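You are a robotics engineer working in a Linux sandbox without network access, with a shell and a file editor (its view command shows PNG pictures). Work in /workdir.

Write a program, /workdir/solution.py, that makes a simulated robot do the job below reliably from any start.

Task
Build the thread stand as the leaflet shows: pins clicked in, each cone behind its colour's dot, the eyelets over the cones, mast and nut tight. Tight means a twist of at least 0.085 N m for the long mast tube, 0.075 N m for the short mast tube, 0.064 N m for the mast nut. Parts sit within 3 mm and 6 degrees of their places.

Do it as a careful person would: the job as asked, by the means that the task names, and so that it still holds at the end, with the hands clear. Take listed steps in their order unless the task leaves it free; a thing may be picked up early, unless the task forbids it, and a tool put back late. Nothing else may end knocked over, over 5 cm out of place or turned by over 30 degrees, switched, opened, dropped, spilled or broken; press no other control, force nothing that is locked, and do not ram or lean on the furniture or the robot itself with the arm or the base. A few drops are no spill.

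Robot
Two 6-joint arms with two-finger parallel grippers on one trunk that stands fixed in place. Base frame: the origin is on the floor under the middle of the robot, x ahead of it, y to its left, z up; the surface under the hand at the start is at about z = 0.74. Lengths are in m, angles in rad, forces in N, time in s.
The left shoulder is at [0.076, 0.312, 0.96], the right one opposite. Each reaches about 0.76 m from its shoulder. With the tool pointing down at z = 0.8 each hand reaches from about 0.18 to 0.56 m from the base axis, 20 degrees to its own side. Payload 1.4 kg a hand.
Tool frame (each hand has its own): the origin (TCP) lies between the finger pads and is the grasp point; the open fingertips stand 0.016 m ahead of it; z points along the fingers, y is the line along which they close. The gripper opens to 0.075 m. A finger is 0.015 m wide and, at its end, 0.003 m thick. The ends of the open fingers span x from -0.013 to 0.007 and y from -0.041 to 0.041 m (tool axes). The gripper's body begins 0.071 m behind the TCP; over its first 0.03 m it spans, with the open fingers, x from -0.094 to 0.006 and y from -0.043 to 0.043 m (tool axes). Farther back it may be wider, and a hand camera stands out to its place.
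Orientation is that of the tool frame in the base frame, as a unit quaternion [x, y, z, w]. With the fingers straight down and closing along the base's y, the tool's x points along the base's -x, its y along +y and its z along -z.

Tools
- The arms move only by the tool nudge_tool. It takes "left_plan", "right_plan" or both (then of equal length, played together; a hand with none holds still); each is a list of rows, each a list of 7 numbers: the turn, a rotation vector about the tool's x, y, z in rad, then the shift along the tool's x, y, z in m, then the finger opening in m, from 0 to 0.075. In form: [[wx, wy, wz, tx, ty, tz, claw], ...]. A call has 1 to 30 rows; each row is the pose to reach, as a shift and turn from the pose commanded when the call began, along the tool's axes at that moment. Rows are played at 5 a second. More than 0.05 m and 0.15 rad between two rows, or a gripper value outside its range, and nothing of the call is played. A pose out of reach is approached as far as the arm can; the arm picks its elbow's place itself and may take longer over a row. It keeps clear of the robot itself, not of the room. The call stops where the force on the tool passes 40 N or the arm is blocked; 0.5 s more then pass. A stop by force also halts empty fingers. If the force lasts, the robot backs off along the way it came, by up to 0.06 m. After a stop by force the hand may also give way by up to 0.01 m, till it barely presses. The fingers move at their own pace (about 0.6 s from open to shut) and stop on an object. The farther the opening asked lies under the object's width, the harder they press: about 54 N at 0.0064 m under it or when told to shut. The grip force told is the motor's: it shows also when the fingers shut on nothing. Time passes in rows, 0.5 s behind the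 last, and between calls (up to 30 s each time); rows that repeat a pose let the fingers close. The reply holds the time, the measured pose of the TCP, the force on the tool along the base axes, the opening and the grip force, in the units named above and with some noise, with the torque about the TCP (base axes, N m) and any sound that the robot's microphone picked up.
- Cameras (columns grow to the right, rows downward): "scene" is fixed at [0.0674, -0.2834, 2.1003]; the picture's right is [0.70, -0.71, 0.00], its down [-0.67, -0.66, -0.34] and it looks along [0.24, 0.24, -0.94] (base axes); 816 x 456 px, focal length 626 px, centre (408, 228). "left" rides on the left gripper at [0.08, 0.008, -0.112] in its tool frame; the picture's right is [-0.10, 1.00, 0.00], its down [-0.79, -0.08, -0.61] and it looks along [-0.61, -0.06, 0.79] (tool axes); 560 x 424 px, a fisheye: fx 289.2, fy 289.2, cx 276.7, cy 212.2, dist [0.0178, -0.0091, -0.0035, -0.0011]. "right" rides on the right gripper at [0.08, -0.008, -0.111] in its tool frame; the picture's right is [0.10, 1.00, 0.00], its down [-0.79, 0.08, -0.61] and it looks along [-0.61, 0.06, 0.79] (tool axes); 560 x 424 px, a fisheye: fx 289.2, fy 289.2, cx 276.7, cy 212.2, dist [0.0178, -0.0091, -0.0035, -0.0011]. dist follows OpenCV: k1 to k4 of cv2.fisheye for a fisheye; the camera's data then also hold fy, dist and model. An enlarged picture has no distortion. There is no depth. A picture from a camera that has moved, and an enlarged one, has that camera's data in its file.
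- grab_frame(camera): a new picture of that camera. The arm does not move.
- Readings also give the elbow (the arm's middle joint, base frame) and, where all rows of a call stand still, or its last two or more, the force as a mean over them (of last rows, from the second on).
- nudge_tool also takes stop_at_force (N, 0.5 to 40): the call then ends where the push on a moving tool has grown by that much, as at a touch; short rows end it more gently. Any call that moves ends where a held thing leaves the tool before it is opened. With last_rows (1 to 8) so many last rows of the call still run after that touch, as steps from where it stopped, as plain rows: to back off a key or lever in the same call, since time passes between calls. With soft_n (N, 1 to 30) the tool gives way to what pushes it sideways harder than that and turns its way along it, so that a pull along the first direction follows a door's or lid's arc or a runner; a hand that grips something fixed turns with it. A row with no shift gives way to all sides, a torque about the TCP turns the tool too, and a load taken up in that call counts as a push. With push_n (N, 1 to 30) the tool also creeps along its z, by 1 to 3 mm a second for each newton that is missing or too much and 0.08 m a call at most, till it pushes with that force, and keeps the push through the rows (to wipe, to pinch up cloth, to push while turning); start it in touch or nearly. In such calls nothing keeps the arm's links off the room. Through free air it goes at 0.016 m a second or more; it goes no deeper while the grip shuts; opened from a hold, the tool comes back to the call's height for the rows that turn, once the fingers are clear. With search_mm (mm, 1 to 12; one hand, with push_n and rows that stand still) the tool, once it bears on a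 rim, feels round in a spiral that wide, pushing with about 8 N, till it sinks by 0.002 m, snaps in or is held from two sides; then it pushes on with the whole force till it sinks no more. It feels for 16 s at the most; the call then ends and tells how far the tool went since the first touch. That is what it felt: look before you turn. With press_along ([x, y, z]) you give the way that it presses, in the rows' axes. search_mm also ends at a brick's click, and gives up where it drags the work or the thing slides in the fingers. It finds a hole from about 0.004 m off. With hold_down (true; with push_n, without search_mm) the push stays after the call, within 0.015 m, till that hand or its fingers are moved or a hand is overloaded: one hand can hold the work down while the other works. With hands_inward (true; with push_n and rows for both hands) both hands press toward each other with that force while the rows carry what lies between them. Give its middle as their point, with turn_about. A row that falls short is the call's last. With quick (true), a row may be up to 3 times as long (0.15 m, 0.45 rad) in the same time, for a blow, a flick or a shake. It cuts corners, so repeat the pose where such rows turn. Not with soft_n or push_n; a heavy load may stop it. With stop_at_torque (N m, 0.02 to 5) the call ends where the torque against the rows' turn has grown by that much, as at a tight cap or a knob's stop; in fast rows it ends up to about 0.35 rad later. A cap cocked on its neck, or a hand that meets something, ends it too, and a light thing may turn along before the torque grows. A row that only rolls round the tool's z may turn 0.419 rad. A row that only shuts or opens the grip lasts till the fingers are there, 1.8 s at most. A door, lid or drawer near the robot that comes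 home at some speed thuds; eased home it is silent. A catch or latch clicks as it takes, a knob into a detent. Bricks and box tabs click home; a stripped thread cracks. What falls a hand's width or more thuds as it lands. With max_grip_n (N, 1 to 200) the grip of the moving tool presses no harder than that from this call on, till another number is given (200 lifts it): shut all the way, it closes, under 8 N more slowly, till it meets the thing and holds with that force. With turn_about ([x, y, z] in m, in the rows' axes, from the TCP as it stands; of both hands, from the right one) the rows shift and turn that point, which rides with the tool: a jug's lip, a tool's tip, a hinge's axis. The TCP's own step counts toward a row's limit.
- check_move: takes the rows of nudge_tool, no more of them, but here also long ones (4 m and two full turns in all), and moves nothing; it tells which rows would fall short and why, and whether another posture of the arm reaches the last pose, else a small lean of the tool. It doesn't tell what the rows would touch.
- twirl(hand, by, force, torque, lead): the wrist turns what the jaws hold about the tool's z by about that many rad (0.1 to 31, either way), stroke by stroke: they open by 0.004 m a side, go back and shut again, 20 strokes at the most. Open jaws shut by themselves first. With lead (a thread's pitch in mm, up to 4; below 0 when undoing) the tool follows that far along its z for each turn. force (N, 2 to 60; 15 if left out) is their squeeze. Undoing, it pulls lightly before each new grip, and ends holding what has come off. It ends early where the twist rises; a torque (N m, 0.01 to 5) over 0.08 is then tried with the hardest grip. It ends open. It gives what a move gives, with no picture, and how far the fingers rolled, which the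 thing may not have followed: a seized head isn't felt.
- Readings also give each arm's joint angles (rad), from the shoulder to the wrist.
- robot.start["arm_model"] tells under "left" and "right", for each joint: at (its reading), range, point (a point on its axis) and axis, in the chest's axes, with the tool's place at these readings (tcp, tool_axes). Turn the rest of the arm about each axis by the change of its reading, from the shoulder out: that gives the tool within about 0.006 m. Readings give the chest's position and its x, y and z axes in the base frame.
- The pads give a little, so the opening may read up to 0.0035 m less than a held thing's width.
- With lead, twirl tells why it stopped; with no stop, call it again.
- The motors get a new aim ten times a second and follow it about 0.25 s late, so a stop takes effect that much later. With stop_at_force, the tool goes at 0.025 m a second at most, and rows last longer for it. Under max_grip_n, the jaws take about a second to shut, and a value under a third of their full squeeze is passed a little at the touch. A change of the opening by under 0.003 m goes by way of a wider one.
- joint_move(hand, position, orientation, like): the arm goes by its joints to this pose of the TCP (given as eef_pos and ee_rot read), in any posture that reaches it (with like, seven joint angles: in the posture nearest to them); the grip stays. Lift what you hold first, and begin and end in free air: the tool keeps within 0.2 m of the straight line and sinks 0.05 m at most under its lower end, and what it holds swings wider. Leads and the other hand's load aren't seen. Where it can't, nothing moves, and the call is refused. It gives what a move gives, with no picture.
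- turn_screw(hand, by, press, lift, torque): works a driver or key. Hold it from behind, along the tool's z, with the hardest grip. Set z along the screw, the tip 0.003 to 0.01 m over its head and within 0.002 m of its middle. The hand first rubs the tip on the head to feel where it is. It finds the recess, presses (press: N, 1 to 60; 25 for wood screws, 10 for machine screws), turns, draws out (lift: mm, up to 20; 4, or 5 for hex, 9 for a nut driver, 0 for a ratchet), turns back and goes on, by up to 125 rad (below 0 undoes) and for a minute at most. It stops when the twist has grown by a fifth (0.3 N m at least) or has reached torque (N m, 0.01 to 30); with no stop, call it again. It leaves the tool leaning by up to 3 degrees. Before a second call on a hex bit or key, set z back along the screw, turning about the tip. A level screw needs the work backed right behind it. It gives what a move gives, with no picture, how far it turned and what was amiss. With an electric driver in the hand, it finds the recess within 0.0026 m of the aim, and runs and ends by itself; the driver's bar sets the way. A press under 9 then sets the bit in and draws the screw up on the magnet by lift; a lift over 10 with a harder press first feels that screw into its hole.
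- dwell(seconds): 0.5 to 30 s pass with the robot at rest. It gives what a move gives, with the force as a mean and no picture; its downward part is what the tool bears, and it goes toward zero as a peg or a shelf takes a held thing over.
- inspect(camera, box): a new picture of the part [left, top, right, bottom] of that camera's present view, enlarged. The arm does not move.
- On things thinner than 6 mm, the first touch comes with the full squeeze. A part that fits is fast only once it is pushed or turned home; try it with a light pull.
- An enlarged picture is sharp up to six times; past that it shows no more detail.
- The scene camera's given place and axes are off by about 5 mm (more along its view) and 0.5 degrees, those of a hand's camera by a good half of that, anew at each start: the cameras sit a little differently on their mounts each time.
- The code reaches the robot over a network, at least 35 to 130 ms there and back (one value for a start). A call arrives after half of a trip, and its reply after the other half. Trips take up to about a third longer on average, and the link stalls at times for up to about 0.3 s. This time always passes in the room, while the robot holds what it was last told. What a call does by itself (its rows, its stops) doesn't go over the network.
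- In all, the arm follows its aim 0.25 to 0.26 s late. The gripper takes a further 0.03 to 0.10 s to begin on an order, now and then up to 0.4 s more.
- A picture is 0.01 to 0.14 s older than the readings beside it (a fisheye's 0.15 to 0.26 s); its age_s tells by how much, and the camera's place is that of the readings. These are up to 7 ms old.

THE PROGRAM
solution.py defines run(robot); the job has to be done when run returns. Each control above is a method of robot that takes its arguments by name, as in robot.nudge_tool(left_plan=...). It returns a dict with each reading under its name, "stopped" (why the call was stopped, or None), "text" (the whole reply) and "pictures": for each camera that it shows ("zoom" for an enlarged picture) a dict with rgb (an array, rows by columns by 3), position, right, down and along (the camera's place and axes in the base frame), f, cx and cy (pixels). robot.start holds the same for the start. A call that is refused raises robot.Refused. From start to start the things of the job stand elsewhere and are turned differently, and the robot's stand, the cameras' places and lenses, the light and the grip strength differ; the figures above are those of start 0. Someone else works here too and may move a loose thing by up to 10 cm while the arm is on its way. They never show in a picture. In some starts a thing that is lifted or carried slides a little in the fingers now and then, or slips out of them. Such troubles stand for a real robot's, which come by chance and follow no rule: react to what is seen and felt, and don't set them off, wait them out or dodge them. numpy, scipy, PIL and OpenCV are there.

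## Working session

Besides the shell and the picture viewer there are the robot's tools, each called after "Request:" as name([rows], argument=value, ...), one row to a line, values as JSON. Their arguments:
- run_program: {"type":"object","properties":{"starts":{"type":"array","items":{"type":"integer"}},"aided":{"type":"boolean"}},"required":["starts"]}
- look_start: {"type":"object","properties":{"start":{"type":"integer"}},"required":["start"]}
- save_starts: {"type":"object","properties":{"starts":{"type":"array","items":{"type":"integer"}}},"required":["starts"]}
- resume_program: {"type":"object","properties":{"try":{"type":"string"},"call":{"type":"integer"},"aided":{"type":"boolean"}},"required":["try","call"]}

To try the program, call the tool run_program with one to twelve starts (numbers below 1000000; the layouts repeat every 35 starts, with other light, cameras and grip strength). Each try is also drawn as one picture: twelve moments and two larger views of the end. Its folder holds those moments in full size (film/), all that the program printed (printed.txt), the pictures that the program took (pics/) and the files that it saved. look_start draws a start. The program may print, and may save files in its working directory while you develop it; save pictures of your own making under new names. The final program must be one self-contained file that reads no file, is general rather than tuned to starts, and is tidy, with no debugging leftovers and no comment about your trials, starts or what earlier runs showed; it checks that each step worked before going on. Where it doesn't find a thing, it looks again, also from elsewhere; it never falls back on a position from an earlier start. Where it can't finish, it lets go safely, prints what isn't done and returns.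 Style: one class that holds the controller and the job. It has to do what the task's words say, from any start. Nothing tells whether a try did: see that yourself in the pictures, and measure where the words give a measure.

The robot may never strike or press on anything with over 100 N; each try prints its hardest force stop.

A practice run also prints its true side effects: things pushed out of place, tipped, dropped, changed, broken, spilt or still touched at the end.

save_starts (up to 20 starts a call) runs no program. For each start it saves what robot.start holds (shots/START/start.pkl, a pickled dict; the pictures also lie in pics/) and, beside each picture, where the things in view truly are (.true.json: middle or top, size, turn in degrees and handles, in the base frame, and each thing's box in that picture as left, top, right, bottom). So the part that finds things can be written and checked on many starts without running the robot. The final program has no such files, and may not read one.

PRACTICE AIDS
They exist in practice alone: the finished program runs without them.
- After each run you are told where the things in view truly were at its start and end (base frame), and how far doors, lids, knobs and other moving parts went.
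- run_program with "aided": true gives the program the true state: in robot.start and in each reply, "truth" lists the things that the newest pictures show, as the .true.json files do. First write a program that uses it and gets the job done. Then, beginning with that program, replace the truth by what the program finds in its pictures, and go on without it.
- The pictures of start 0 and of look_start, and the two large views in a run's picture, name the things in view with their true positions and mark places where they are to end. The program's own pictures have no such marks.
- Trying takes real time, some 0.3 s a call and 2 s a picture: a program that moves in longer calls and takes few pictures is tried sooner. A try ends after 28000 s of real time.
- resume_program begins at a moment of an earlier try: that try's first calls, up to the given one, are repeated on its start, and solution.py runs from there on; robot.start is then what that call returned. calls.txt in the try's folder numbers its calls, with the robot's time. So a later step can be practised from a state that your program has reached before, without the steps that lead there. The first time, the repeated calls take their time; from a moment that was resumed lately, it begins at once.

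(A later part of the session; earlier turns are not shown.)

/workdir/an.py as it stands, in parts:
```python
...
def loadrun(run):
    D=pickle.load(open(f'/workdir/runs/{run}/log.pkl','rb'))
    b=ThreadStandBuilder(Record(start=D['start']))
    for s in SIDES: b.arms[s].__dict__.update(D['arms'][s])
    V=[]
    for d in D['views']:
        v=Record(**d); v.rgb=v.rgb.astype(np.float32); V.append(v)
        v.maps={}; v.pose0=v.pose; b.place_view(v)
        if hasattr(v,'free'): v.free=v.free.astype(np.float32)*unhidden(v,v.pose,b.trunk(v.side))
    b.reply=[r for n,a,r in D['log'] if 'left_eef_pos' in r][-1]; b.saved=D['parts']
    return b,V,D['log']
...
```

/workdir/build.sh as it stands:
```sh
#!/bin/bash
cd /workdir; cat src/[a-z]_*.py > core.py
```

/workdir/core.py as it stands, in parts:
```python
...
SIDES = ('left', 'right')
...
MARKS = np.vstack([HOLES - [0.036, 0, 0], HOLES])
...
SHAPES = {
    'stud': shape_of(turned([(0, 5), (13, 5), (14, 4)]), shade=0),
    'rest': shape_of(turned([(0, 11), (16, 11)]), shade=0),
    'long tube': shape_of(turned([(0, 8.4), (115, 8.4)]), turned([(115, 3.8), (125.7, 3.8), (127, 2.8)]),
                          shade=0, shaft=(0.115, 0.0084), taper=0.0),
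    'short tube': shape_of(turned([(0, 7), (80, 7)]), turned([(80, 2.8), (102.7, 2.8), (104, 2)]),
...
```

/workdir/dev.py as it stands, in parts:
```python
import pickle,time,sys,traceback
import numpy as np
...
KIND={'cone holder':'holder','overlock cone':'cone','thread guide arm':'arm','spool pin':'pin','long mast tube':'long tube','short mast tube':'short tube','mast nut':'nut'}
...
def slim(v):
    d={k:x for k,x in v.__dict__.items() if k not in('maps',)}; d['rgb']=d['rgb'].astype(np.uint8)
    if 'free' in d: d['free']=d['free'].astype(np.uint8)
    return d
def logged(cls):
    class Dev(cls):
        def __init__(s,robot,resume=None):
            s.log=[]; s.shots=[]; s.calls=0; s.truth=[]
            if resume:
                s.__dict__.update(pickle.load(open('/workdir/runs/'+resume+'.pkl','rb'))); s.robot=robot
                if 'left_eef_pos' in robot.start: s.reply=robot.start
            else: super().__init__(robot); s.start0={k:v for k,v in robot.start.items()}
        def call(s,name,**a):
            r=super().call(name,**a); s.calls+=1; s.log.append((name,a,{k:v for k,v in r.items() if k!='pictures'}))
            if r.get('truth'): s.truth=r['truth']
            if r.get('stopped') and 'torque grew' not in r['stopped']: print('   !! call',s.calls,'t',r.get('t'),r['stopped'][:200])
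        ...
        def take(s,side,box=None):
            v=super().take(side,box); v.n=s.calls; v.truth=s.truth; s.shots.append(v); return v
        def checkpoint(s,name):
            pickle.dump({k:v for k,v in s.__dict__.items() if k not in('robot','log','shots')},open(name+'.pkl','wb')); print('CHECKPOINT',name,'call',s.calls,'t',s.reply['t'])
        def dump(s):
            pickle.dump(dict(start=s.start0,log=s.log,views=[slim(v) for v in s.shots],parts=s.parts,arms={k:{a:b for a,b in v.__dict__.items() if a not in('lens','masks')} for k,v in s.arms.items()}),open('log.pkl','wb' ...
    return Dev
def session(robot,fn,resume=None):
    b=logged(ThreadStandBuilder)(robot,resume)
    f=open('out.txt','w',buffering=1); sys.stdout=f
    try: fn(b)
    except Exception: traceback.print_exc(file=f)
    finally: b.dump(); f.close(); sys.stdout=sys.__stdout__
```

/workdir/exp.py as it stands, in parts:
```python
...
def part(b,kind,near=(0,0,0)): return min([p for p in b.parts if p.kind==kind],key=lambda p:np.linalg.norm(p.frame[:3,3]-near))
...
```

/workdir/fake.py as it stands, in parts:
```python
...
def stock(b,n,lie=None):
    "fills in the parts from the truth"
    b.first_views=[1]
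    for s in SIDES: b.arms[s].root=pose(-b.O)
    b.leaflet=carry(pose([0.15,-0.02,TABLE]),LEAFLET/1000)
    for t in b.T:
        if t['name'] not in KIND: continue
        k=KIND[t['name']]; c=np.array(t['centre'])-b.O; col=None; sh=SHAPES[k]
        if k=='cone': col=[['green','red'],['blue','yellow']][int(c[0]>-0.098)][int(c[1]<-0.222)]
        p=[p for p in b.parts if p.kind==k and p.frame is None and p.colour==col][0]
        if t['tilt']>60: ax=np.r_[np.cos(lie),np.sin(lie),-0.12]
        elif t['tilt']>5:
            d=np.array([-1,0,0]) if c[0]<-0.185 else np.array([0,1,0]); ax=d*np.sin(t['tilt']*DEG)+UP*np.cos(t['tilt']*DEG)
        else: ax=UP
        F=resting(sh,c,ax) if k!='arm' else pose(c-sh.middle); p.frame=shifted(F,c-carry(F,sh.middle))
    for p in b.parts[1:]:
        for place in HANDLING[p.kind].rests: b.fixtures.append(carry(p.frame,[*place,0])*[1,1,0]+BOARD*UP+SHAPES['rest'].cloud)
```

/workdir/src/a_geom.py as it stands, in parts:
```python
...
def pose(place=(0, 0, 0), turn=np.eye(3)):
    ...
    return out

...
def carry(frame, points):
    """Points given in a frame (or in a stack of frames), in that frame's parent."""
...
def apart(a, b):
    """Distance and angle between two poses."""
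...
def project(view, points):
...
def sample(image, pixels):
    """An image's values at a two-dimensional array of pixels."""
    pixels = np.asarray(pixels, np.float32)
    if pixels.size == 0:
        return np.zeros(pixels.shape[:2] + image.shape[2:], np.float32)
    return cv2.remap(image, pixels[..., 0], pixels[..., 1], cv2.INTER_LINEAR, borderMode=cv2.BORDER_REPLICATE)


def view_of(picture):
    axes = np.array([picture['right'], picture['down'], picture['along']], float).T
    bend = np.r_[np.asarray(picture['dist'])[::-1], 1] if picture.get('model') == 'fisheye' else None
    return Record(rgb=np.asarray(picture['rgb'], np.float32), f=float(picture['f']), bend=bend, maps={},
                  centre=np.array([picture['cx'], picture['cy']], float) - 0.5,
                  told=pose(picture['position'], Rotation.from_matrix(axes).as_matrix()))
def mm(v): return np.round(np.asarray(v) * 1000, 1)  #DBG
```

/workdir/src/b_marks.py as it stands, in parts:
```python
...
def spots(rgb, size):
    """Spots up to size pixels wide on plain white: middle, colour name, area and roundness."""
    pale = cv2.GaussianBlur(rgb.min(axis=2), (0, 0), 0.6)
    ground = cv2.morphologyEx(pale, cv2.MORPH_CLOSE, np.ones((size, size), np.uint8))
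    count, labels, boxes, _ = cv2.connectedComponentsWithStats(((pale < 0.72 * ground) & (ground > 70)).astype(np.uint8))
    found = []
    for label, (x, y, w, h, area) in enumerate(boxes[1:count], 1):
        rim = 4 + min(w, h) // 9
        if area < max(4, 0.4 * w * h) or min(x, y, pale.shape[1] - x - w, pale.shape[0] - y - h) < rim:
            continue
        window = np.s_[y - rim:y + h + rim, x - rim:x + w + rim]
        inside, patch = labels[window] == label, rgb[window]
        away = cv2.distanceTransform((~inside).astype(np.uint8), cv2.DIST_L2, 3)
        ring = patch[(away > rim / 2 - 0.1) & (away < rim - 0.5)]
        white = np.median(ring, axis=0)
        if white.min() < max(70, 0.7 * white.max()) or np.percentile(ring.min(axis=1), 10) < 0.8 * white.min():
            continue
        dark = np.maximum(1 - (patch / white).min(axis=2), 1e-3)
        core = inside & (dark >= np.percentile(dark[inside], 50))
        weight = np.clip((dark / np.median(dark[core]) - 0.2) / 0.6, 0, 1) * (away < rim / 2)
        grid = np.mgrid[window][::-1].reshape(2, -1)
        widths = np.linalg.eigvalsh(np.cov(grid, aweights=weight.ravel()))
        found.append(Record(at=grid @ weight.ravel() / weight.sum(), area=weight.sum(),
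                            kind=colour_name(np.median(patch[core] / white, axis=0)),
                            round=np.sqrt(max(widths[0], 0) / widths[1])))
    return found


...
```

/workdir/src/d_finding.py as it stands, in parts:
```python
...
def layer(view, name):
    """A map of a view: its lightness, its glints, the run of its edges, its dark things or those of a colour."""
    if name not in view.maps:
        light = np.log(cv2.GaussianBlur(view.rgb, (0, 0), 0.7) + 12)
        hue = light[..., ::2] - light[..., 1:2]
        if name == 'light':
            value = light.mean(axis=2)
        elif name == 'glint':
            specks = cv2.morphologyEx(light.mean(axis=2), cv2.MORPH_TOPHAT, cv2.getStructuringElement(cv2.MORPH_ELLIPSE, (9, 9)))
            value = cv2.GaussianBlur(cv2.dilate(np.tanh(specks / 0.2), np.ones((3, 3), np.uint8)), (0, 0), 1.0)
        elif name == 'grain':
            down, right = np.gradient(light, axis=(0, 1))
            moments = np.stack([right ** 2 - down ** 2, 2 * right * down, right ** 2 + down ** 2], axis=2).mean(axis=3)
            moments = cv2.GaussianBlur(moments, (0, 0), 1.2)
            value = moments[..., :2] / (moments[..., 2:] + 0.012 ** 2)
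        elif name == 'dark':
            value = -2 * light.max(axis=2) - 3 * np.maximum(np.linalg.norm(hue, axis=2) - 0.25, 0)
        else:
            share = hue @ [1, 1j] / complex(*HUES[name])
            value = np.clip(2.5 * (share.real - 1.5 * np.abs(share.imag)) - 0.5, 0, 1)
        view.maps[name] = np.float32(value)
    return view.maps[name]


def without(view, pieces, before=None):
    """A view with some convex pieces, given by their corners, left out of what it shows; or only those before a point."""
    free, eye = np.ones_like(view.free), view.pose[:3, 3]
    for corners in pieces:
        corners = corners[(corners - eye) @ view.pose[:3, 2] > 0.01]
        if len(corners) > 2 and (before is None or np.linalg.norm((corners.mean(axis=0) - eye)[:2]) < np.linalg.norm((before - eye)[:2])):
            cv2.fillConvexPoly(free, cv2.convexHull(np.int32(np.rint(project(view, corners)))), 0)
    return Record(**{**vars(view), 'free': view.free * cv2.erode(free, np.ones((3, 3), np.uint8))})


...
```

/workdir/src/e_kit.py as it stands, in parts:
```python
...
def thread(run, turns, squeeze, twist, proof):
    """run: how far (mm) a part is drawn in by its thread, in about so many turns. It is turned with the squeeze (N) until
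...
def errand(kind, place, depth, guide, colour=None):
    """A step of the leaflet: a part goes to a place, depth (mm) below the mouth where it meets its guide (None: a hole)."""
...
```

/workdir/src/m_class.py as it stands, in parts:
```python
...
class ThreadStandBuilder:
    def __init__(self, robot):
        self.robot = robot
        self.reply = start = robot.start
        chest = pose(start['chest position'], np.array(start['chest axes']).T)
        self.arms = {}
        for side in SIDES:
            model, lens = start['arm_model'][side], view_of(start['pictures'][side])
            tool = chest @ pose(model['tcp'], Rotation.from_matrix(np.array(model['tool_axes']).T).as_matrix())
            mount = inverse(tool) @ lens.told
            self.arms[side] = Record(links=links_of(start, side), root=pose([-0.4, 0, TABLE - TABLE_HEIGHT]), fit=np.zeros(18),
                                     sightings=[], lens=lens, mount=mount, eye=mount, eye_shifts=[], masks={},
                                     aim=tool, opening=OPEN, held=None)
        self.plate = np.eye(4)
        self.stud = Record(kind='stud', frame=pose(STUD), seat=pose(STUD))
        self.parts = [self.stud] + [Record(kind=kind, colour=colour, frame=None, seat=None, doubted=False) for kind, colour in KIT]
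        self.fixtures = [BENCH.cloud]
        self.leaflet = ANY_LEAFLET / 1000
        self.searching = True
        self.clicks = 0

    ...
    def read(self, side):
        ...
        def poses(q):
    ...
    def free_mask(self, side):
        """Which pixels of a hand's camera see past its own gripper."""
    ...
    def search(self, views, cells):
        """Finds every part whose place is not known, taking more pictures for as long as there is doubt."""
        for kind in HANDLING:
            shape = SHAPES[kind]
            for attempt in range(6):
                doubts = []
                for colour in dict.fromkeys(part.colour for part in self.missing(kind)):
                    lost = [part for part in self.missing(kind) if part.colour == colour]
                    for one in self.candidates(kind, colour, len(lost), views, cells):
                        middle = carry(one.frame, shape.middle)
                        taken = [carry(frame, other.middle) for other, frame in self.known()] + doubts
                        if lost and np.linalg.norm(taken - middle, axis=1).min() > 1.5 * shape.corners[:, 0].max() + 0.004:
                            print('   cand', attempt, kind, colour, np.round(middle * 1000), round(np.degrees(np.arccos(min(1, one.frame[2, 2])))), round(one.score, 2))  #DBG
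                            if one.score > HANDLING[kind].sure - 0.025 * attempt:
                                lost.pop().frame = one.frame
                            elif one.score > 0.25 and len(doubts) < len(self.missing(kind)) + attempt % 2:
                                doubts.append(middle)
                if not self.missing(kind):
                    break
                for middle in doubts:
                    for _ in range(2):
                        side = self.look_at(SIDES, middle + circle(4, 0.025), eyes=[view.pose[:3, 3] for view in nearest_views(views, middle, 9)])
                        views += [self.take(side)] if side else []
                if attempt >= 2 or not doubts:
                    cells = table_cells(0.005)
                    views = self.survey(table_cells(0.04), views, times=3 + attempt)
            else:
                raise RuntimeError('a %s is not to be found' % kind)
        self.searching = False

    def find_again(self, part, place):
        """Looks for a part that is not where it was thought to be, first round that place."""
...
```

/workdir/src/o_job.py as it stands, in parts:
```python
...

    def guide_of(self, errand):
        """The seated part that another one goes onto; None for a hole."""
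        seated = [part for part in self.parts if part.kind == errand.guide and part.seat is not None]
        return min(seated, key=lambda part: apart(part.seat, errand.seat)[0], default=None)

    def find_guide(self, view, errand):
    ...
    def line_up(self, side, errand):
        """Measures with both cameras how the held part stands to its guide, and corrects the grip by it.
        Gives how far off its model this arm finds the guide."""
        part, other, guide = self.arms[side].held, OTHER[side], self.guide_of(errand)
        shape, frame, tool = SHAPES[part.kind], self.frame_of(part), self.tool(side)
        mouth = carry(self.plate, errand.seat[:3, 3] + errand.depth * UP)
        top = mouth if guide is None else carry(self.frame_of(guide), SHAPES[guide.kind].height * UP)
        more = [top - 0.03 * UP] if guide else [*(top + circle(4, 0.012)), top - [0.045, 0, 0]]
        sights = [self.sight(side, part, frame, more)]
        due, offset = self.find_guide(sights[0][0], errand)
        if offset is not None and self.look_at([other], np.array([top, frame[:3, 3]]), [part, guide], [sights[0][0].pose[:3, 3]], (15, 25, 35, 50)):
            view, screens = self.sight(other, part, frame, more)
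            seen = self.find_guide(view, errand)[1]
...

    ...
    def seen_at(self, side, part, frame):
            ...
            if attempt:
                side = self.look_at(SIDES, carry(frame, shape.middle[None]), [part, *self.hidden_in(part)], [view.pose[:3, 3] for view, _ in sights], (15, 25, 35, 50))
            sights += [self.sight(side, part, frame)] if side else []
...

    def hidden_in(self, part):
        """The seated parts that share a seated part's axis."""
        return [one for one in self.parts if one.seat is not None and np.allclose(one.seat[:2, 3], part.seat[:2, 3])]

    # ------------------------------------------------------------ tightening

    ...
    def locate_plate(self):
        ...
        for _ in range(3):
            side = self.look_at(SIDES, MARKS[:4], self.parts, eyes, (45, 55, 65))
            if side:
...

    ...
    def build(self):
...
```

```bash
cd /workdir && python - <<'E'
p='src/a_geom.py'; s=open(p).read()
s=s.replace("return cv2.remap(image, pixels[..., 0], pixels[..., 1], cv2.INTER_LINEAR, borderMode=cv2.BORDER_REPLICATE)","return np.float32(cv2.remap(image, pixels[..., 0], pixels[..., 1], cv2.INTER_LINEAR, borderMode=cv2.BORDER_REPLICATE))")
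s=s.replace("rgb=np.asarray(picture['rgb'], np.float32)","rgb=np.array(picture['rgb'], np.uint8)")
open(p,'w').write(s)
p='src/b_marks.py'; s=open(p).read()
s=s.replace("""    pale = cv2.GaussianBlur(rgb.min(axis=2), (0, 0), 0.6)""","""    rgb = np.float32(rgb)
    pale = cv2.GaussianBlur(rgb.min(axis=2), (0, 0), 0.6)""")
open(p,'w').write(s)
p='src/d_finding.py'; s=open(p).read()
s=s.replace("cv2.GaussianBlur(view.rgb, (0, 0), 0.7)","cv2.GaussianBlur(np.float32(view.rgb), (0, 0), 0.7)")
s=s.replace("free, eye = np.ones_like(view.free), view.pose[:3, 3]","free, eye = np.ones_like(view.free), view.pose[:3, 3]")
open(p,'w').write(s)
p='src/m_class.py'; s=open(p).read()
s=s.replace("""                raise RuntimeError('a %s is not to be found' % kind)
""","""                raise RuntimeError('a %s is not to be found' % kind)
            for view in views:
                view.maps.clear()
""")
open(p,'w').write(s)
p='dev.py'; s=open(p).read()
s=s.replace("""    d={k:x for k,x in v.__dict__.items() if k not in('maps',)}; d['rgb']=d['rgb'].astype(np.uint8)
    if 'free' in d: d['free']=d['free'].astype(np.uint8)
    return d""","""    d={k:x for k,x in v.__dict__.items() if k not in('maps','rgb','free')}; d['whole']=hasattr(v,'free')
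    return d""")
s=s.replace("""v.n=s.calls; v.truth=s.truth; s.shots.append(v); return v""","""v.n=s.calls; v.truth=s.truth
            v.state=copy.deepcopy(dict(parts=s.parts,plate=s.plate,held={k:[i for i,p in enumerate(s.parts) if p is a.held] for k,a in s.arms.items()})); v.reply={k:x for k,x in s.reply.items() if k not in('pictures','text','truth')}
            s.shots.append(slim(v)); return v
        def tr(s,part,frame):
            c=[t for t in s.truth if KIND.get(t['name'])==part.kind]
            if not c or s.O is None: return ''
            m=carry(frame,SHAPES[part.kind].middle); t=min(c,key=lambda t:np.linalg.norm(np.array(t['centre'])-s.O-m))
            return 'TRUE %s tilt %d yaw %d'%(mm(np.array(t['centre'])-s.O-m),t['tilt'],t['yaw'])
        def stocked(s):
            print('STOCK t',s.reply['t'],'cpu',round(time.process_time()),'leaflet',mm(s.leaflet[:2,:2]).tolist())
            for p in s.parts[1:]: print('   ',p.kind,p.colour or '',mm(p.frame[:3,3]),p.frame[:3,2].round(2),s.tr(p,p.frame))
            s.checkpoint('e0')""")
s=s.replace("import pickle,time,sys,traceback","import pickle,time,sys,traceback,copy")
s=s.replace("""            else: super().__init__(robot); s.start0={k:v for k,v in robot.start.items()}""","""            else:
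                super().__init__(robot); s.start0={k:v for k,v in robot.start.items()}
                lt=[t for t in robot.start.get('truth',[]) if t['name']=='long mast tube']
                s.O=np.array([lt[0]['centre'][0]-0.045,lt[0]['centre'][1]+0.18,0.769]) if lt else None""")
s=s.replace("views=[slim(v) for v in s.shots]","views=s.shots")
s=s.replace("""pickle.dump({k:v for k,v in s.__dict__.items() if k not in('robot','log','shots')},open(name+'.pkl','wb')); print('CHECKPOINT',name,'call',s.calls,'t',s.reply['t'])""","""for a in s.arms.values(): a.masks.clear()
            pickle.dump({k:v for k,v in s.__dict__.items() if k not in('robot','log','shots')},open(name+'.pkl','wb')); print('CHECKPOINT',name,'call',s.calls,'t',s.reply['t'],'cpu',round(time.process_time()))""")
s=s.replace("""                if 'left_eef_pos' in robot.start: s.reply=robot.start
""","""                if 'left_eef_pos' in robot.start: s.reply=robot.start
                for k,a in s.arms.items():
                    if max(np.divide(apart(a.aim,s.read(k)),(0.008,0.08)))>1: print('resync',k,apart(a.aim,s.read(k))); a.aim=s.read(k)
""")
open(p,'w').write(s)
p='an.py'; s=open(p).read()
s=s.replace("""    for d in D['views']:
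        v=Record(**d); v.rgb=v.rgb.astype(np.float32); V.append(v)
""","""    import glob
    fs=sorted([f for f in glob.glob(f'/workdir/runs/{run}/pics/*.png') if not f.split('/')[-1].startswith('000')],key=lambda f:int(f.split('/')[-1].split('_')[0]))
    for k,d in enumerate(D['views']):
        v=Record(**d); V.append(v)
        if 'rgb' not in d:
            v.file=fs[k]; v.rgb=cv2.imread(fs[k])[:,:,::-1].copy()
            if v.whole: b.reply=v.reply; v.free=b.free_mask(v.side)
""")
s+='''
def restore(b,v):
    b.parts=v.state['parts']; b.stud=b.parts[0]; b.plate=v.state['plate']; b.reply=v.reply; b.searching=False
    for k,a in b.arms.items(): a.held=b.parts[v.state['held'][k][0]] if v.state['held'][k] else None; a.aim=b.read(k)
'''
open(p,'w').write(s)
p='fake.py'; s=open(p).read()
s=s.replace("b.first_views=[1]","b.searching=False")
open(p,'w').write(s)
E
cat > solution.py <<'E'
import sys; sys.path.insert(0,'/workdir')
from dev import *
def run(robot): session(robot,lambda b:b.build())
E
./build.sh; python -c "import core" && cat dev.py | head -60; grep -n "rgb" src/*.py
```

```text
import pickle,time,sys,traceback,copy
import numpy as np
from core import *
import core
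np.set_printoptions(precision=4,suppress=True,linewidth=200)
KIND={'cone holder':'holder','overlock cone':'cone','thread guide arm':'arm','spool pin':'pin','long mast tube':'long tube','short mast tube':'short tube','mast nut':'nut'}
def mm(v): return np.round(np.asarray(v)*1000,1)
def slim(v):
    d={k:x for k,x in v.__dict__.items() if k not in('maps','rgb','free')}; d['whole']=hasattr(v,'free')
    return d
def logged(cls):
    class Dev(cls):
        def __init__(s,robot,resume=None):
            s.log=[]; s.shots=[]; s.calls=0; s.truth=[]
            if resume:
                s.__dict__.update(pickle.load(open('/workdir/runs/'+resume+'.pkl','rb'))); s.robot=robot
                if 'left_eef_pos' in robot.start: s.reply=robot.start
                for k,a in s.arms.items():
                    if max(np.divide(apart(a.aim,s.read(k)),(0.008,0.08)))>1: print('resync',k,apart(a.aim,s.read(k))); a.aim=s.read(k)
            else:
                super().__init__(robot); s.start0={k:v for k,v in robot.start.items()}
                lt=[t for t in robot.start.get('truth',[]) if t['name']=='long mast tube']
                s.O=np.array([lt[0]['centre'][0]-0.045,lt[0]['centre'][1]+0.18,0.769]) if lt else None
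        def call(s,name,**a):
            r=super().call(name,**a); s.calls+=1; s.log.append((name,a,{k:v for k,v in r.items() if k!='pictures'}))
            if r.get('truth'): s.truth=r['truth']
            if r.get('stopped') and 'torque grew' not in r['stopped']: print('   !! call',s.calls,'t',r.get('t'),r['stopped'][:200])
            for l in r['text'].split('\n'):
                if 'out of reach' in l: print('   !! call',s.calls,l[:220])
            if r.get('heard'): print('   heard',r['heard'],'call',s.calls)
            return r
        def take(s,side,box=None):
            v=super().take(side,box); v.n=s.calls; v.truth=s.truth
            v.state=copy.deepcopy(dict(parts=s.parts,plate=s.plate,held={k:[i for i,p in enumerate(s.parts) if p is a.held] for k,a in s.arms.items()})); v.reply={k:x for k,x in s.reply.items() if k not in('pictures','text','truth')}
            s.shots.append(slim(v)); return v
        def tr(s,part,frame):
            c=[t for t in s.truth if KIND.get(t['name'])==part.kind]
            if not c or s.O is None: return ''
            m=carry(frame,SHAPES[part.kind].middle); t=min(c,key=lambda t:np.linalg.norm(np.array(t['centre'])-s.O-m))
            return 'TRUE %s tilt %d yaw %d'%(mm(np.array(t['centre'])-s.O-m),t['tilt'],t['yaw'])
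        def stocked(s):
            print('STOCK t',s.reply['t'],'cpu',round(time.process_time()),'leaflet',mm(s.leaflet[:2,:2]).tolist())
            for p in s.parts[1:]: print('   ',p.kind,p.colour or '',mm(p.frame[:3,3]),p.frame[:3,2].round(2),s.tr(p,p.frame))
            s.checkpoint('e0')
        def checkpoint(s,name):
            for a in s.arms.values(): a.masks.clear()
            pickle.dump({k:v for k,v in s.__dict__.items() if k not in('robot','log','shots')},open(name+'.pkl','wb')); print('CHECKPOINT',name,'call',s.calls,'t',s.reply['t'],'cpu',round(time.process_time()))
        def dump(s):
            pickle.dump(dict(start=s.start0,log=s.log,views=s.shots,parts=s.parts,arms={k:{a:b for a,b in v.__dict__.items() if a not in('lens','masks')} for k,v in s.arms.items()}),open('log.pkl','wb'))
    return Dev
def session(robot,fn,resume=None):
    b=logged(ThreadStandBuilder)(robot,resume)
    f=open('out.txt','w',buffering=1); sys.stdout=f
    try: fn(b)
    except Exception: traceback.print_exc(file=f)
    finally: b.dump(); f.close(); sys.stdout=sys.__stdout__
src/a_geom.py:192:    size = np.array(view.rgb.shape[1::-1])
src/a_geom.py:208:    return Record(rgb=np.array(picture['rgb'], np.uint8), f=float(picture['f']), bend=bend, maps={},
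src/b_marks.py:26:def spots(rgb, size):
src/b_marks.py:28:    rgb = np.float32(rgb)
src/b_marks.py:29:    pale = cv2.GaussianBlur(rgb.min(axis=2), (0, 0), 0.6)
src/b_marks.py:38:        inside, patch = labels[window] == label, rgb[window]
src/b_marks.py:57:    found = spots(view.rgb, 41)
src/b_marks.py:76:    found = spots(view.rgb, 41)
src/b_marks.py:105:        for spot in spots(sample(view.rgb, project(view, MARKS[k] + grid)), 51):
src/c_shapes.py:148:    height, width = lens.rgb.shape[:2]
src/c_shapes.py:187:    strip = np.log(sum(sample(view.rgb, line + k * side) for k in (-1, 0, 1)) / 3 + 25)
src/d_finding.py:11:        light = np.log(cv2.GaussianBlur(np.float32(view.rgb), (0, 0), 0.7) + 12)
src/m_class.py:267:        size = np.array(arm.lens.rgb.shape[1::-1])
```

```bash
cd /workdir && cat > dry.py <<'E'
import os; os.environ['OMP_NUM_THREADS']=os.environ['OPENBLAS_NUM_THREADS']='1'
from fake import *
import io,contextlib
cv2.setNumThreads(1)
core.fit_shape=lambda shape,frame,sights,moves:Record(frame=frame,share=0.6,seen=50,score=1)
core.measure_marks=lambda v,w:(list(w),project(v,MARKS[list(w)]))
core.match_marks=lambda v:([],None)
class Dry(Fake):
    calls=0; strokes=0; cur=None
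    def __init__(s,n,lie):
        super().__init__(n); s.robot=Record(Refused=KeyError); s.n=n; s.lie=lie; s.notes=[]
        for k in SIDES: s.reply[k+'_force']=s.reply[k+'_wrist_torque']=[0,0,0]
    def take_stock(s): stock(s,s.n,s.lie)
    def stocked(s): pass
    def checkpoint(s,n): pass
    def tr(s,*a): return ''
    def fit_part(s,e): s.cur=e; s.strokes=0; super().fit_part(e)
    def look_at(s,sides,points,*a,**k):
        r=super().look_at(sides,points,*a,**k)
        if r is None: s.notes.append('nolook:%s%d'%(s.cur.name,len(sides)))
        return r
    def travel(s,side,goal,opening=None):
        r=super().travel(side,goal,opening)
        if not r: s.notes.append('noway:%s/%s'%(s.cur.name,sys._getframe(1).f_code.co_name))
        return r
    def plan(s,parts,e):
        p=super().plan(parts,e)
        if p.stage is not None: s.notes.append('stage:'+e.name)
        return p
    def call(s,name,**a):
        r=super().call(name,**a); s.calls+=1; r['t']=round(s.t)
        for k in SIDES:
            if k+'_plan' in a:
                if r[k+'_finger_gap']==0: r[k+'_finger_gap']=HANDLING[s.cur.kind].width
                if s.cur and s.cur.kind=='pin': s.clicks+=1
                if 'stop_at_torque' in a:
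                    s.strokes+=1
                    if s.strokes>4*HANDLING[s.cur.kind].thread.turns: r['stopped']='torque'
        return r
    def play(s,side,poses,opening=None,**o):
        if 'stop_at_torque' in o and s.strokes>=4*HANDLING[s.cur.kind].thread.turns-1: poses=poses[:1]
        return super().play(side,poses,opening,**o)
if __name__=='__main__':
  for a in sys.argv[1:]:
    n,lie=(a.split(':')+[0])[:2]; b=Dry(int(n),float(lie)*DEG); t0=time.process_time(); f=io.StringIO()
    try:
        with contextlib.redirect_stdout(f): b.build()
    finally: open('/tmp/dry_%s.txt'%a,'w').write(f.getvalue())
    print(a,'cpu %.0f t %.0f calls %d pics %d'%(time.process_time()-t0,b.t,b.calls,b.pics),b.notes,[l[:70] for l in f.getvalue().split('\n') if l.startswith(('Stopped','While'))],flush=True)
E
timeout 550 python dry.py 0 && head -60 /tmp/dry_0.txt | cut -c1-160
```

```text
Traceback (most recent call last):
  File "/workdir/dry.py", line 47, in <module>
    with contextlib.redirect_stdout(f): b.build()
                                        ~~~~~~~^^
  File "/workdir/core.py", line 1778, in build
    self.fit_part(left_to_do[0])
    ~~~~~~~~~~~~~^^^^^^^^^^^^^^^
  File "/workdir/dry.py", line 17, in fit_part
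    def fit_part(s,e): s.cur=e; s.strokes=0; super().fit_part(e)
                                             ~~~~~~~~~~~~~~~~^^^
  File "/workdir/core.py", line 1734, in fit_part
    plan = self.plan([part for part in self.parts if (part.kind, part.colour) == (errand.kind, errand.colour) and part.seat is None], errand)
                                                                 ^^^^^^^^^^^
AttributeError: 'types.SimpleNamespace' object has no attribute 'colour'
```

```bash
cd /workdir && sed -i "s/self.stud = Record(kind='stud', frame/self.stud = Record(kind='stud', colour=None, frame/" src/m_class.py && ./build.sh && timeout 550 python dry.py 0 && head -60 /tmp/dry_0.txt | cut -c1-160
```

```text
0 cpu 43 t 1051 calls 509 pics 72 ['nolook:blue cone1', 'nolook:red cone1', 'nolook:green cone1', 'nolook:yellow cone1'] []
long tube t 0.0 call 0 right lean 45 1.2 
  pick right at [  45.  -180.   -18.5] axis [ 0. -0.  1.] fit [0. 0. 0.] 0.6 50
  shut 17.0 0.0 [ 0. -0. -0.] 
  hover 0.6 0.0 heading 80
   guide right stud [0. 0. 0.] 0.6 50
   guide left stud [0. 0. 0.] 0.6 50
   held 2 ([0.0, 0.0, 0.0], [-0.0, 0.0], 0.6, 50) ([0.0, 0.0, 0.0], [-0.0, 0.0], 0.6, 50) 
   feed 28.0 [ 0. -0. 28.] [0, 0, 0]
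   feed 23.0 [ 0. -0. 23.] [0, 0, 0]
   feed 19.0 [ 0. -0. 19.] [0, 0, 0]
   feed 6.0 [ 0. -0.  6.] [0, 0, 0]
   feed 0.0 [ 0. -0. -0.] [0, 0, 0]
  seen right [0. 0. 0.] [0. 0. 0.] 0.6 50 
  tighten right 18 [0. 0. 0.] 0.6 
   stroke 17 0.35 0 17.0 0 [0, 0, 0] [ 0. -0.  0.]
   stroke 17 0.71 0 17.0 0 [0, 0, 0] [ 0. -0.  0.]
   stroke 17 1.06 0 17.0 0 [0, 0, 0] [ 0. -0.  0.]
   stroke 17 1.42 0 17.0 0 [0, 0, 0] [ 0. -0.  0.]
   stroke 17 1.77 0 17.0 0 [0, 0, 0] [ 0. -0.  0.]
   stroke 17 2.12 0 17.0 0 [0, 0, 0] [ 0. -0.  0.]
   stroke 17 2.48 0 17.0 0 [0, 0, 0] [ 0. -0.  0.]
   stroke 17 2.83 0 17.0 0 [0, 0, 0] [ 0. -0.  0.]
   stroke 17 3.19 0 17.0 0 [0, 0, 0] [ 0. -0.  0.]
   stroke 17 3.54 0 17.0 0 [0, 0, 0] [ 0. -0.  0.]
   stroke 17 3.9 0 17.0 0 [0, 0, 0] [ 0. -0.  0.]
   stroke 1 3.92 1 17.0 0 [0, 0, 0] [0. 0. 0.]
   stroke 1 3.94 2 17.0 0 [0, 0, 0] [0. 0. 0.]
  seen right [0. 0. 0.] [0. 0. 0.] 0.6 50 
  plate right 4 [-0.  0.  0.] -0.0
short tube t 167 call 68 right lean 45 1.2 
  pick right at [  45. -250.  -18.] axis [ 0. -0.  1.] fit [0. 0. 0.] 0.6 50
  shut 14.0 0.0 [ 0. -0. -0.] 
  hover 0.61 0.0 heading 65
   guide right long tube [0. 0. 0.] 0.6 50
   guide left long tube [0. 0. 0.] 0.6 50
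   held 2 ([0.0, 0.0, 0.0], [0.0, 0.0], 0.6, 50) ([0.0, 0.0, 0.0], [0.0, 0.0], 0.6, 50) 
   feed 26.0 [ 0. -0. 26.] [0, 0, 0]
   feed 21.0 [ 0. -0. 21.] [0, 0, 0]
   feed 17.0 [ 0. -0. 17.] [0, 0, 0]
   feed 4.0 [ 0. -0.  4.] [0, 0, 0]
   feed 0.0 [ 0. -0. -0.] [0, 0, 0]
  seen right [0. 0. 0.] [0. 0. 0.] 0.6 50 
  tighten right 17 [0. 0. 0.] 0.6 
   stroke 16 0.33 0 14.0 0 [0, 0, 0] [ 0. -0.  0.]
   stroke 16 0.67 0 14.0 0 [0, 0, 0] [ 0. -0.  0.]
   stroke 16 1.0 0 14.0 0 [0, 0, 0] [ 0. -0.  0.]
   stroke 16 1.33 0 14.0 0 [0, 0, 0] [ 0. -0.  0.]
   stroke 16 1.67 0 14.0 0 [0, 0, 0] [ 0. -0.  0.]
   stroke 16 2.0 0 14.0 0 [0, 0, 0] [ 0. -0.  0.]
   stroke 16 2.33 0 14.0 0 [0, 0, 0] [ 0. -0.  0.]
   stroke 16 2.67 0 14.0 0 [0, 0, 0] [ 0. -0.  0.]
   stroke 16 3.0 0 14.0 0 [0, 0, 0] [ 0. -0.  0.]
   stroke 16 3.33 0 14.0 0 [0, 0, 0] [ 0. -0.  0.]
   stroke 16 3.67 0 14.0 0 [0, 0, 0] [ 0. -0.  0.]
   stroke 1 3.69 1 14.0 0 [0, 0, 0] [0. 0. 0.]
   stroke 1 3.71 2 14.0 0 [0, 0, 0] [0. 0. 0.]
  seen right [0. 0. 0.] [0. 0. 0.] 0.6 50 
  plate right 4 [-0.  0.  0.] -0.0
pin t 330 call 135 left lean 52 1.4 
  pick left at [ 55.  252.  -16.5] axis [-0. -0.  1.] fit [0. 0. 0.] 0.6 50
```

```bash
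cd /workdir && python - <<'E'
p='src/o_job.py'; s=open(p).read()
s=s.replace("np.array([top, frame[:3, 3]]), [part, guide], [sights","np.array([top, frame[:3, 3]]), [part, *self.stacked_at(errand.seat)], [sights")
s=s.replace("[part, *self.hidden_in(part)]","self.stacked_at(part.seat)")
s=s.replace('''    def hidden_in(self, part):
        """The seated parts that share a seated part's axis."""
        return [one for one in self.parts if one.seat is not None and np.allclose(one.seat[:2, 3], part.seat[:2, 3])]

''','')
s=s.replace('''    def guide_of(self, errand):
        """The seated part that another one goes onto; None for a hole."""
        seated = [part for part in self.parts if part.kind == errand.guide and part.seat is not None]
        return min(seated, key=lambda part: apart(part.seat, errand.seat)[0], default=None)
''','''    def stacked_at(self, seat):
        """The seated parts on a seat's axis."""
        return [part for part in self.parts if part.seat is not None and np.allclose(part.seat[:2, 3], seat[:2, 3])]

    def guide_of(self, errand):
        """The seated part that another one goes onto; None for a hole."""
        return next((part for part in self.stacked_at(errand.seat) if part.kind == errand.guide), None)
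''')
s=s.replace("self.look_at(SIDES, MARKS[:4], self.parts, eyes, (45, 55, 65))","self.look_at(SIDES, MARKS[:4], (), eyes, (45, 55, 65))")
open(p,'w').write(s)
E
./build.sh && timeout 550 python dry.py 30 32 & cd /workdir; sleep 3; timeout 550 python dry.py 3 4; wait
```

```text
3 cpu 45 t 1102 calls 519 pics 76 [] []
30 cpu 54 t 1119 calls 519 pics 76 [] []
4 cpu 57 t 1109 calls 519 pics 76 ['noway:holder/go_to_best'] []
32 cpu 51 t 1133 calls 517 pics 73 ['nolook:pin1', 'nolook:pin1', 'nolook:holder1'] []
```

Request:
run_program(starts=[100,102,108,109], aided=true)

```text
start 100: the program ran to its end; ended at 834 s after 415 calls; force stops 0; side effects: stand pin is still touched; picture: runs/021_start100/film.png
truly, at the start (base frame, m): cone holder middle [0.305, 0.186, 0.768], turned 163.0 degrees; cone holder middle [0.517, 0.367, 0.757], turned 22.0 degrees; cone holder middle [0.444, 0.389, 0.757], turned -157.0 degrees; cone holder middle [0.261, 0.303, 0.768], turned 164.0 degrees; overlock cone middle [0.35, -0.245, 0.801], turned -90.0 degrees; overlock cone middle [0.265, -0.16, 0.801], turned -90.0 degrees; overlock cone middle [0.265, -0.245, 0.801], turned -90.0 degrees; overlock cone middle [0.35, -0.16, 0.801], turned -90.0 degrees; thread guide arm middle [0.287, 0.02, 0.766], turned -90.0 degrees; spool pin middle [0.41, 0.2, 0.801], turned -90.0 degrees; spool pin middle [0.41, 0.248, 0.801], turned -90.0 degrees; spool pin middle [0.46, 0.224, 0.801], turned -90.0 degrees; spool pin middle [0.46, 0.272, 0.801], turned -90.0 degrees; long mast tube middle [0.45, -0.16, 0.814], turned -90.0 degrees; short mast tube middle [0.45, -0.23, 0.803], turned -90.0 degrees; mast nut middle [0.48, 0.3, 0.758], turned -90.0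 degrees
truly, at the end (base frame, m): cone holder middle [0.305, 0.186, 0.768], turned 163.0 degrees; cone holder middle [0.517, 0.367, 0.757], turned 22.0 degrees; cone holder middle [0.444, 0.389, 0.757], turned -157.0 degrees; cone holder middle [0.261, 0.303, 0.768], turned 164.0 degrees; overlock cone middle [0.35, -0.245, 0.801], turned -90.0 degrees; overlock cone middle [0.265, -0.16, 0.801], turned -90.0 degrees; overlock cone middle [0.265, -0.245, 0.801], turned -90.0 degrees; overlock cone middle [0.35, -0.16, 0.801], turned -90.0 degrees; thread guide arm middle [0.287, 0.02, 0.766], turned -90.0 degrees; spool pin middle [0.41, 0.2, 0.801], turned -90.0 degrees; spool pin middle [0.405, -0.011, 0.839], turned -53.0 degrees; spool pin middle [0.46, 0.224, 0.801], turned -90.0 degrees; spool pin middle [0.401, -0.076, 0.807], turned -83.0 degrees; long mast tube middle [0.446, 0.021, 0.833], turned -91.0 degrees; short mast tube middle [0.446, 0.021, 0.936], turned -74.0 degrees; mast nut middle [0.48, 0.3, 0.758], turned -90.0 degrees

start 102: the program ran to its end; ended at 371 s after 184 calls; force stops 0; side effects: none; picture: runs/021_start102/film.png
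truly, at the start (base frame, m): cone holder middle [0.276, 0.186, 0.768], turned 16.0 degrees; cone holder middle [0.53, 0.21, 0.757], turned -1.0 degrees; cone holder middle [0.251, 0.129, 0.768], turned -89.0 degrees; cone holder middle [0.352, 0.232, 0.757], turned -177.0 degrees; overlock cone middle [0.35, -0.395, 0.801], turned -90.0 degrees; overlock cone middle [0.265, -0.31, 0.801], turned -90.0 degrees; overlock cone middle [0.265, -0.395, 0.801], turned -90.0 degrees; overlock cone middle [0.35, -0.31, 0.801], turned -90.0 degrees; thread guide arm middle [0.287, -0.13, 0.766], turned -90.0 degrees; spool pin middle [0.41, 0.05, 0.801], turned -90.0 degrees; spool pin middle [0.41, 0.098, 0.801], turned -90.0 degrees; spool pin middle [0.46, 0.074, 0.801], turned -90.0 degrees; spool pin middle [0.46, 0.122, 0.801], turned -90.0 degrees; long mast tube middle [0.45, -0.31, 0.814], turned -90.0 degrees; short mast tube middle [0.45, -0.38, 0.803], turned -90.0 degrees; mast nut middle [0.48, 0.15, 0.758], turned -90.0 degrees
truly, at the end (base frame, m): cone holder middle [0.276, 0.186, 0.768], turned 16.0 degrees; cone holder middle [0.53, 0.21, 0.757], turned -1.0 degrees; cone holder middle [0.251, 0.129, 0.768], turned -89.0 degrees; cone holder middle [0.352, 0.232, 0.757], turned -177.0 degrees; overlock cone middle [0.35, -0.395, 0.801], turned -90.0 degrees; overlock cone middle [0.265, -0.31, 0.801], turned -90.0 degrees; overlock cone middle [0.265, -0.395, 0.801], turned -90.0 degrees; overlock cone middle [0.35, -0.31, 0.801], turned -90.0 degrees; thread guide arm middle [0.287, -0.13, 0.766], turned -90.0 degrees; spool pin middle [0.41, 0.05, 0.801], turned -90.0 degrees; spool pin middle [0.41, 0.098, 0.801], turned -90.0 degrees; spool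 pin middle [0.46, 0.074, 0.801], turned -90.0 degrees; spool pin middle [0.46, 0.122, 0.801], turned -90.0 degrees; long mast tube middle [0.45, -0.31, 0.814], turned -90.0 degrees; short mast tube middle [0.45, -0.38, 0.803], turned -90.0 degrees; mast nut middle [0.48, 0.15, 0.758], turned -90.0 degrees

start 108: the program ran to its end; ended at 717 s after 335 calls; force stops 0; side effects: stand pin is still touched; picture: runs/021_start108/film.png
truly, at the start (base frame, m): cone holder middle [0.566, 0.286, 0.757], turned 32.0 degrees; cone holder middle [0.294, 0.09, 0.757], turned 135.0 degrees; cone holder middle [0.297, -0.11, 0.762], turned 40.0 degrees; cone holder middle [0.388, 0.175, 0.768], turned 26.0 degrees; overlock cone middle [0.45, -0.345, 0.801], turned -90.0 degrees; overlock cone middle [0.375, -0.269, 0.801], turned 65.0 degrees; overlock cone middle [0.365, -0.345, 0.801], turned -90.0 degrees; overlock cone middle [0.45, -0.26, 0.801], turned -90.0 degrees; thread guide arm middle [0.387, -0.08, 0.766], turned -90.0 degrees; spool pin middle [0.51, 0.1, 0.801], turned -90.0 degrees; spool pin middle [0.51, 0.148, 0.801], turned -90.0 degrees; spool pin middle [0.56, 0.124, 0.801], turned -90.0 degrees; spool pin middle [0.56, 0.172, 0.801], turned -90.0 degrees; long mast tube middle [0.55, -0.26, 0.814], turned -90.0 degrees; short mast tube middle [0.55, -0.33, 0.803], turned -90.0 degrees; mast nut middle [0.58, 0.2, 0.758], turned -90.0 degrees
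truly, at the end (base frame, m): cone holder middle [0.566, 0.286, 0.757], turned 32.0 degrees; cone holder middle [0.294, 0.09, 0.757], turned 135.0 degrees; cone holder middle [0.296, -0.11, 0.762], turned 39.0 degrees; cone holder middle [0.388, 0.175, 0.768], turned 26.0 degrees; overlock cone middle [0.45, -0.345, 0.801], turned -90.0 degrees; overlock cone middle [0.375, -0.269, 0.801], turned 65.0 degrees; overlock cone middle [0.365, -0.345, 0.801], turned -90.0 degrees; overlock cone middle [0.45, -0.26, 0.801], turned -90.0 degrees; thread guide arm middle [0.387, -0.08, 0.766], turned -90.0 degrees; spool pin middle [0.51, 0.1, 0.801], turned -90.0 degrees; spool pin middle [0.51, 0.148, 0.801], turned -90.0 degrees; spool pin middle [0.56, 0.124, 0.801], turned -90.0 degrees; spool pin middle [0.504, -0.185, 0.832], turned -76.0 degrees; long mast tube middle [0.547, -0.08, 0.833], turned -76.0 degrees; short mast tube middle [0.547, -0.08, 0.936], turned -69.0 degrees; mast nut middle [0.58, 0.2, 0.758], turned -90.0 degrees

start 109: the program ran to its end; ended at 341 s after 170 calls; force stops 0; side effects: none; picture: runs/021_start109/film.png
truly, at the start (base frame, m): cone holder middle [0.227, 0.22, 0.768], turned 98.0 degrees; cone holder middle [0.408, 0.268, 0.768], turned 13.0 degrees; cone holder middle [0.204, 0.017, 0.764], turned 175.0 degrees; cone holder middle [0.301, 0.289, 0.768], turned 20.0 degrees; overlock cone middle [0.35, -0.295, 0.801], turned -90.0 degrees; overlock cone middle [0.265, -0.21, 0.801], turned -90.0 degrees; overlock cone middle [0.265, -0.295, 0.801], turned -90.0 degrees; overlock cone middle [0.35, -0.21, 0.801], turned -90.0 degrees; thread guide arm middle [0.287, -0.03, 0.766], turned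 -90.0 degrees; spool pin middle [0.41, 0.15, 0.801], turned -90.0 degrees; spool pin middle [0.41, 0.198, 0.801], turned -90.0 degrees; spool pin middle [0.46, 0.174, 0.801], turned -90.0 degrees; spool pin middle [0.46, 0.222, 0.801], turned -90.0 degrees; long mast tube middle [0.45, -0.21, 0.814], turned -90.0 degrees; short mast tube middle [0.45, -0.28, 0.803], turned -90.0 degrees; mast nut middle [0.467, 0.262, 0.758], turned -172.0 degrees
truly, at the end (base frame, m): cone holder middle [0.227, 0.22, 0.768], turned 98.0 degrees; cone holder middle [0.408, 0.268, 0.768], turned 13.0 degrees; cone holder middle [0.204, 0.017, 0.764], turned 175.0 degrees; cone holder middle [0.301, 0.289, 0.768], turned 20.0 degrees; overlock cone middle [0.35, -0.295, 0.801], turned -90.0 degrees; overlock cone middle [0.265, -0.21, 0.801], turned -90.0 degrees; overlock cone middle [0.265, -0.295, 0.801], turned -90.0 degrees; overlock cone middle [0.35, -0.21, 0.801], turned -90.0 degrees; thread guide arm middle [0.287, -0.03, 0.766], turned -90.0 degrees; spool pin middle [0.41, 0.15, 0.801], turned -90.0 degrees; spool pin middle [0.41, 0.198, 0.801], turned -90.0 degrees; spool pin middle [0.46, 0.174, 0.801], turned -90.0 degrees; spool pin middle [0.46, 0.222, 0.801], turned -90.0 degrees; long mast tube middle [0.45, -0.21, 0.814], turned -90.0 degrees; short mast tube middle [0.45, -0.28, 0.803], turned -90.0 degrees; mast nut middle [0.467, 0.262, 0.758], turned -172.0 degrees
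truly, parts that move: white mailer left inner wall turns from 90 (shut) to 0 (open) degrees: 0 at the start, 0 to 0 on the way, 0 at the end
```

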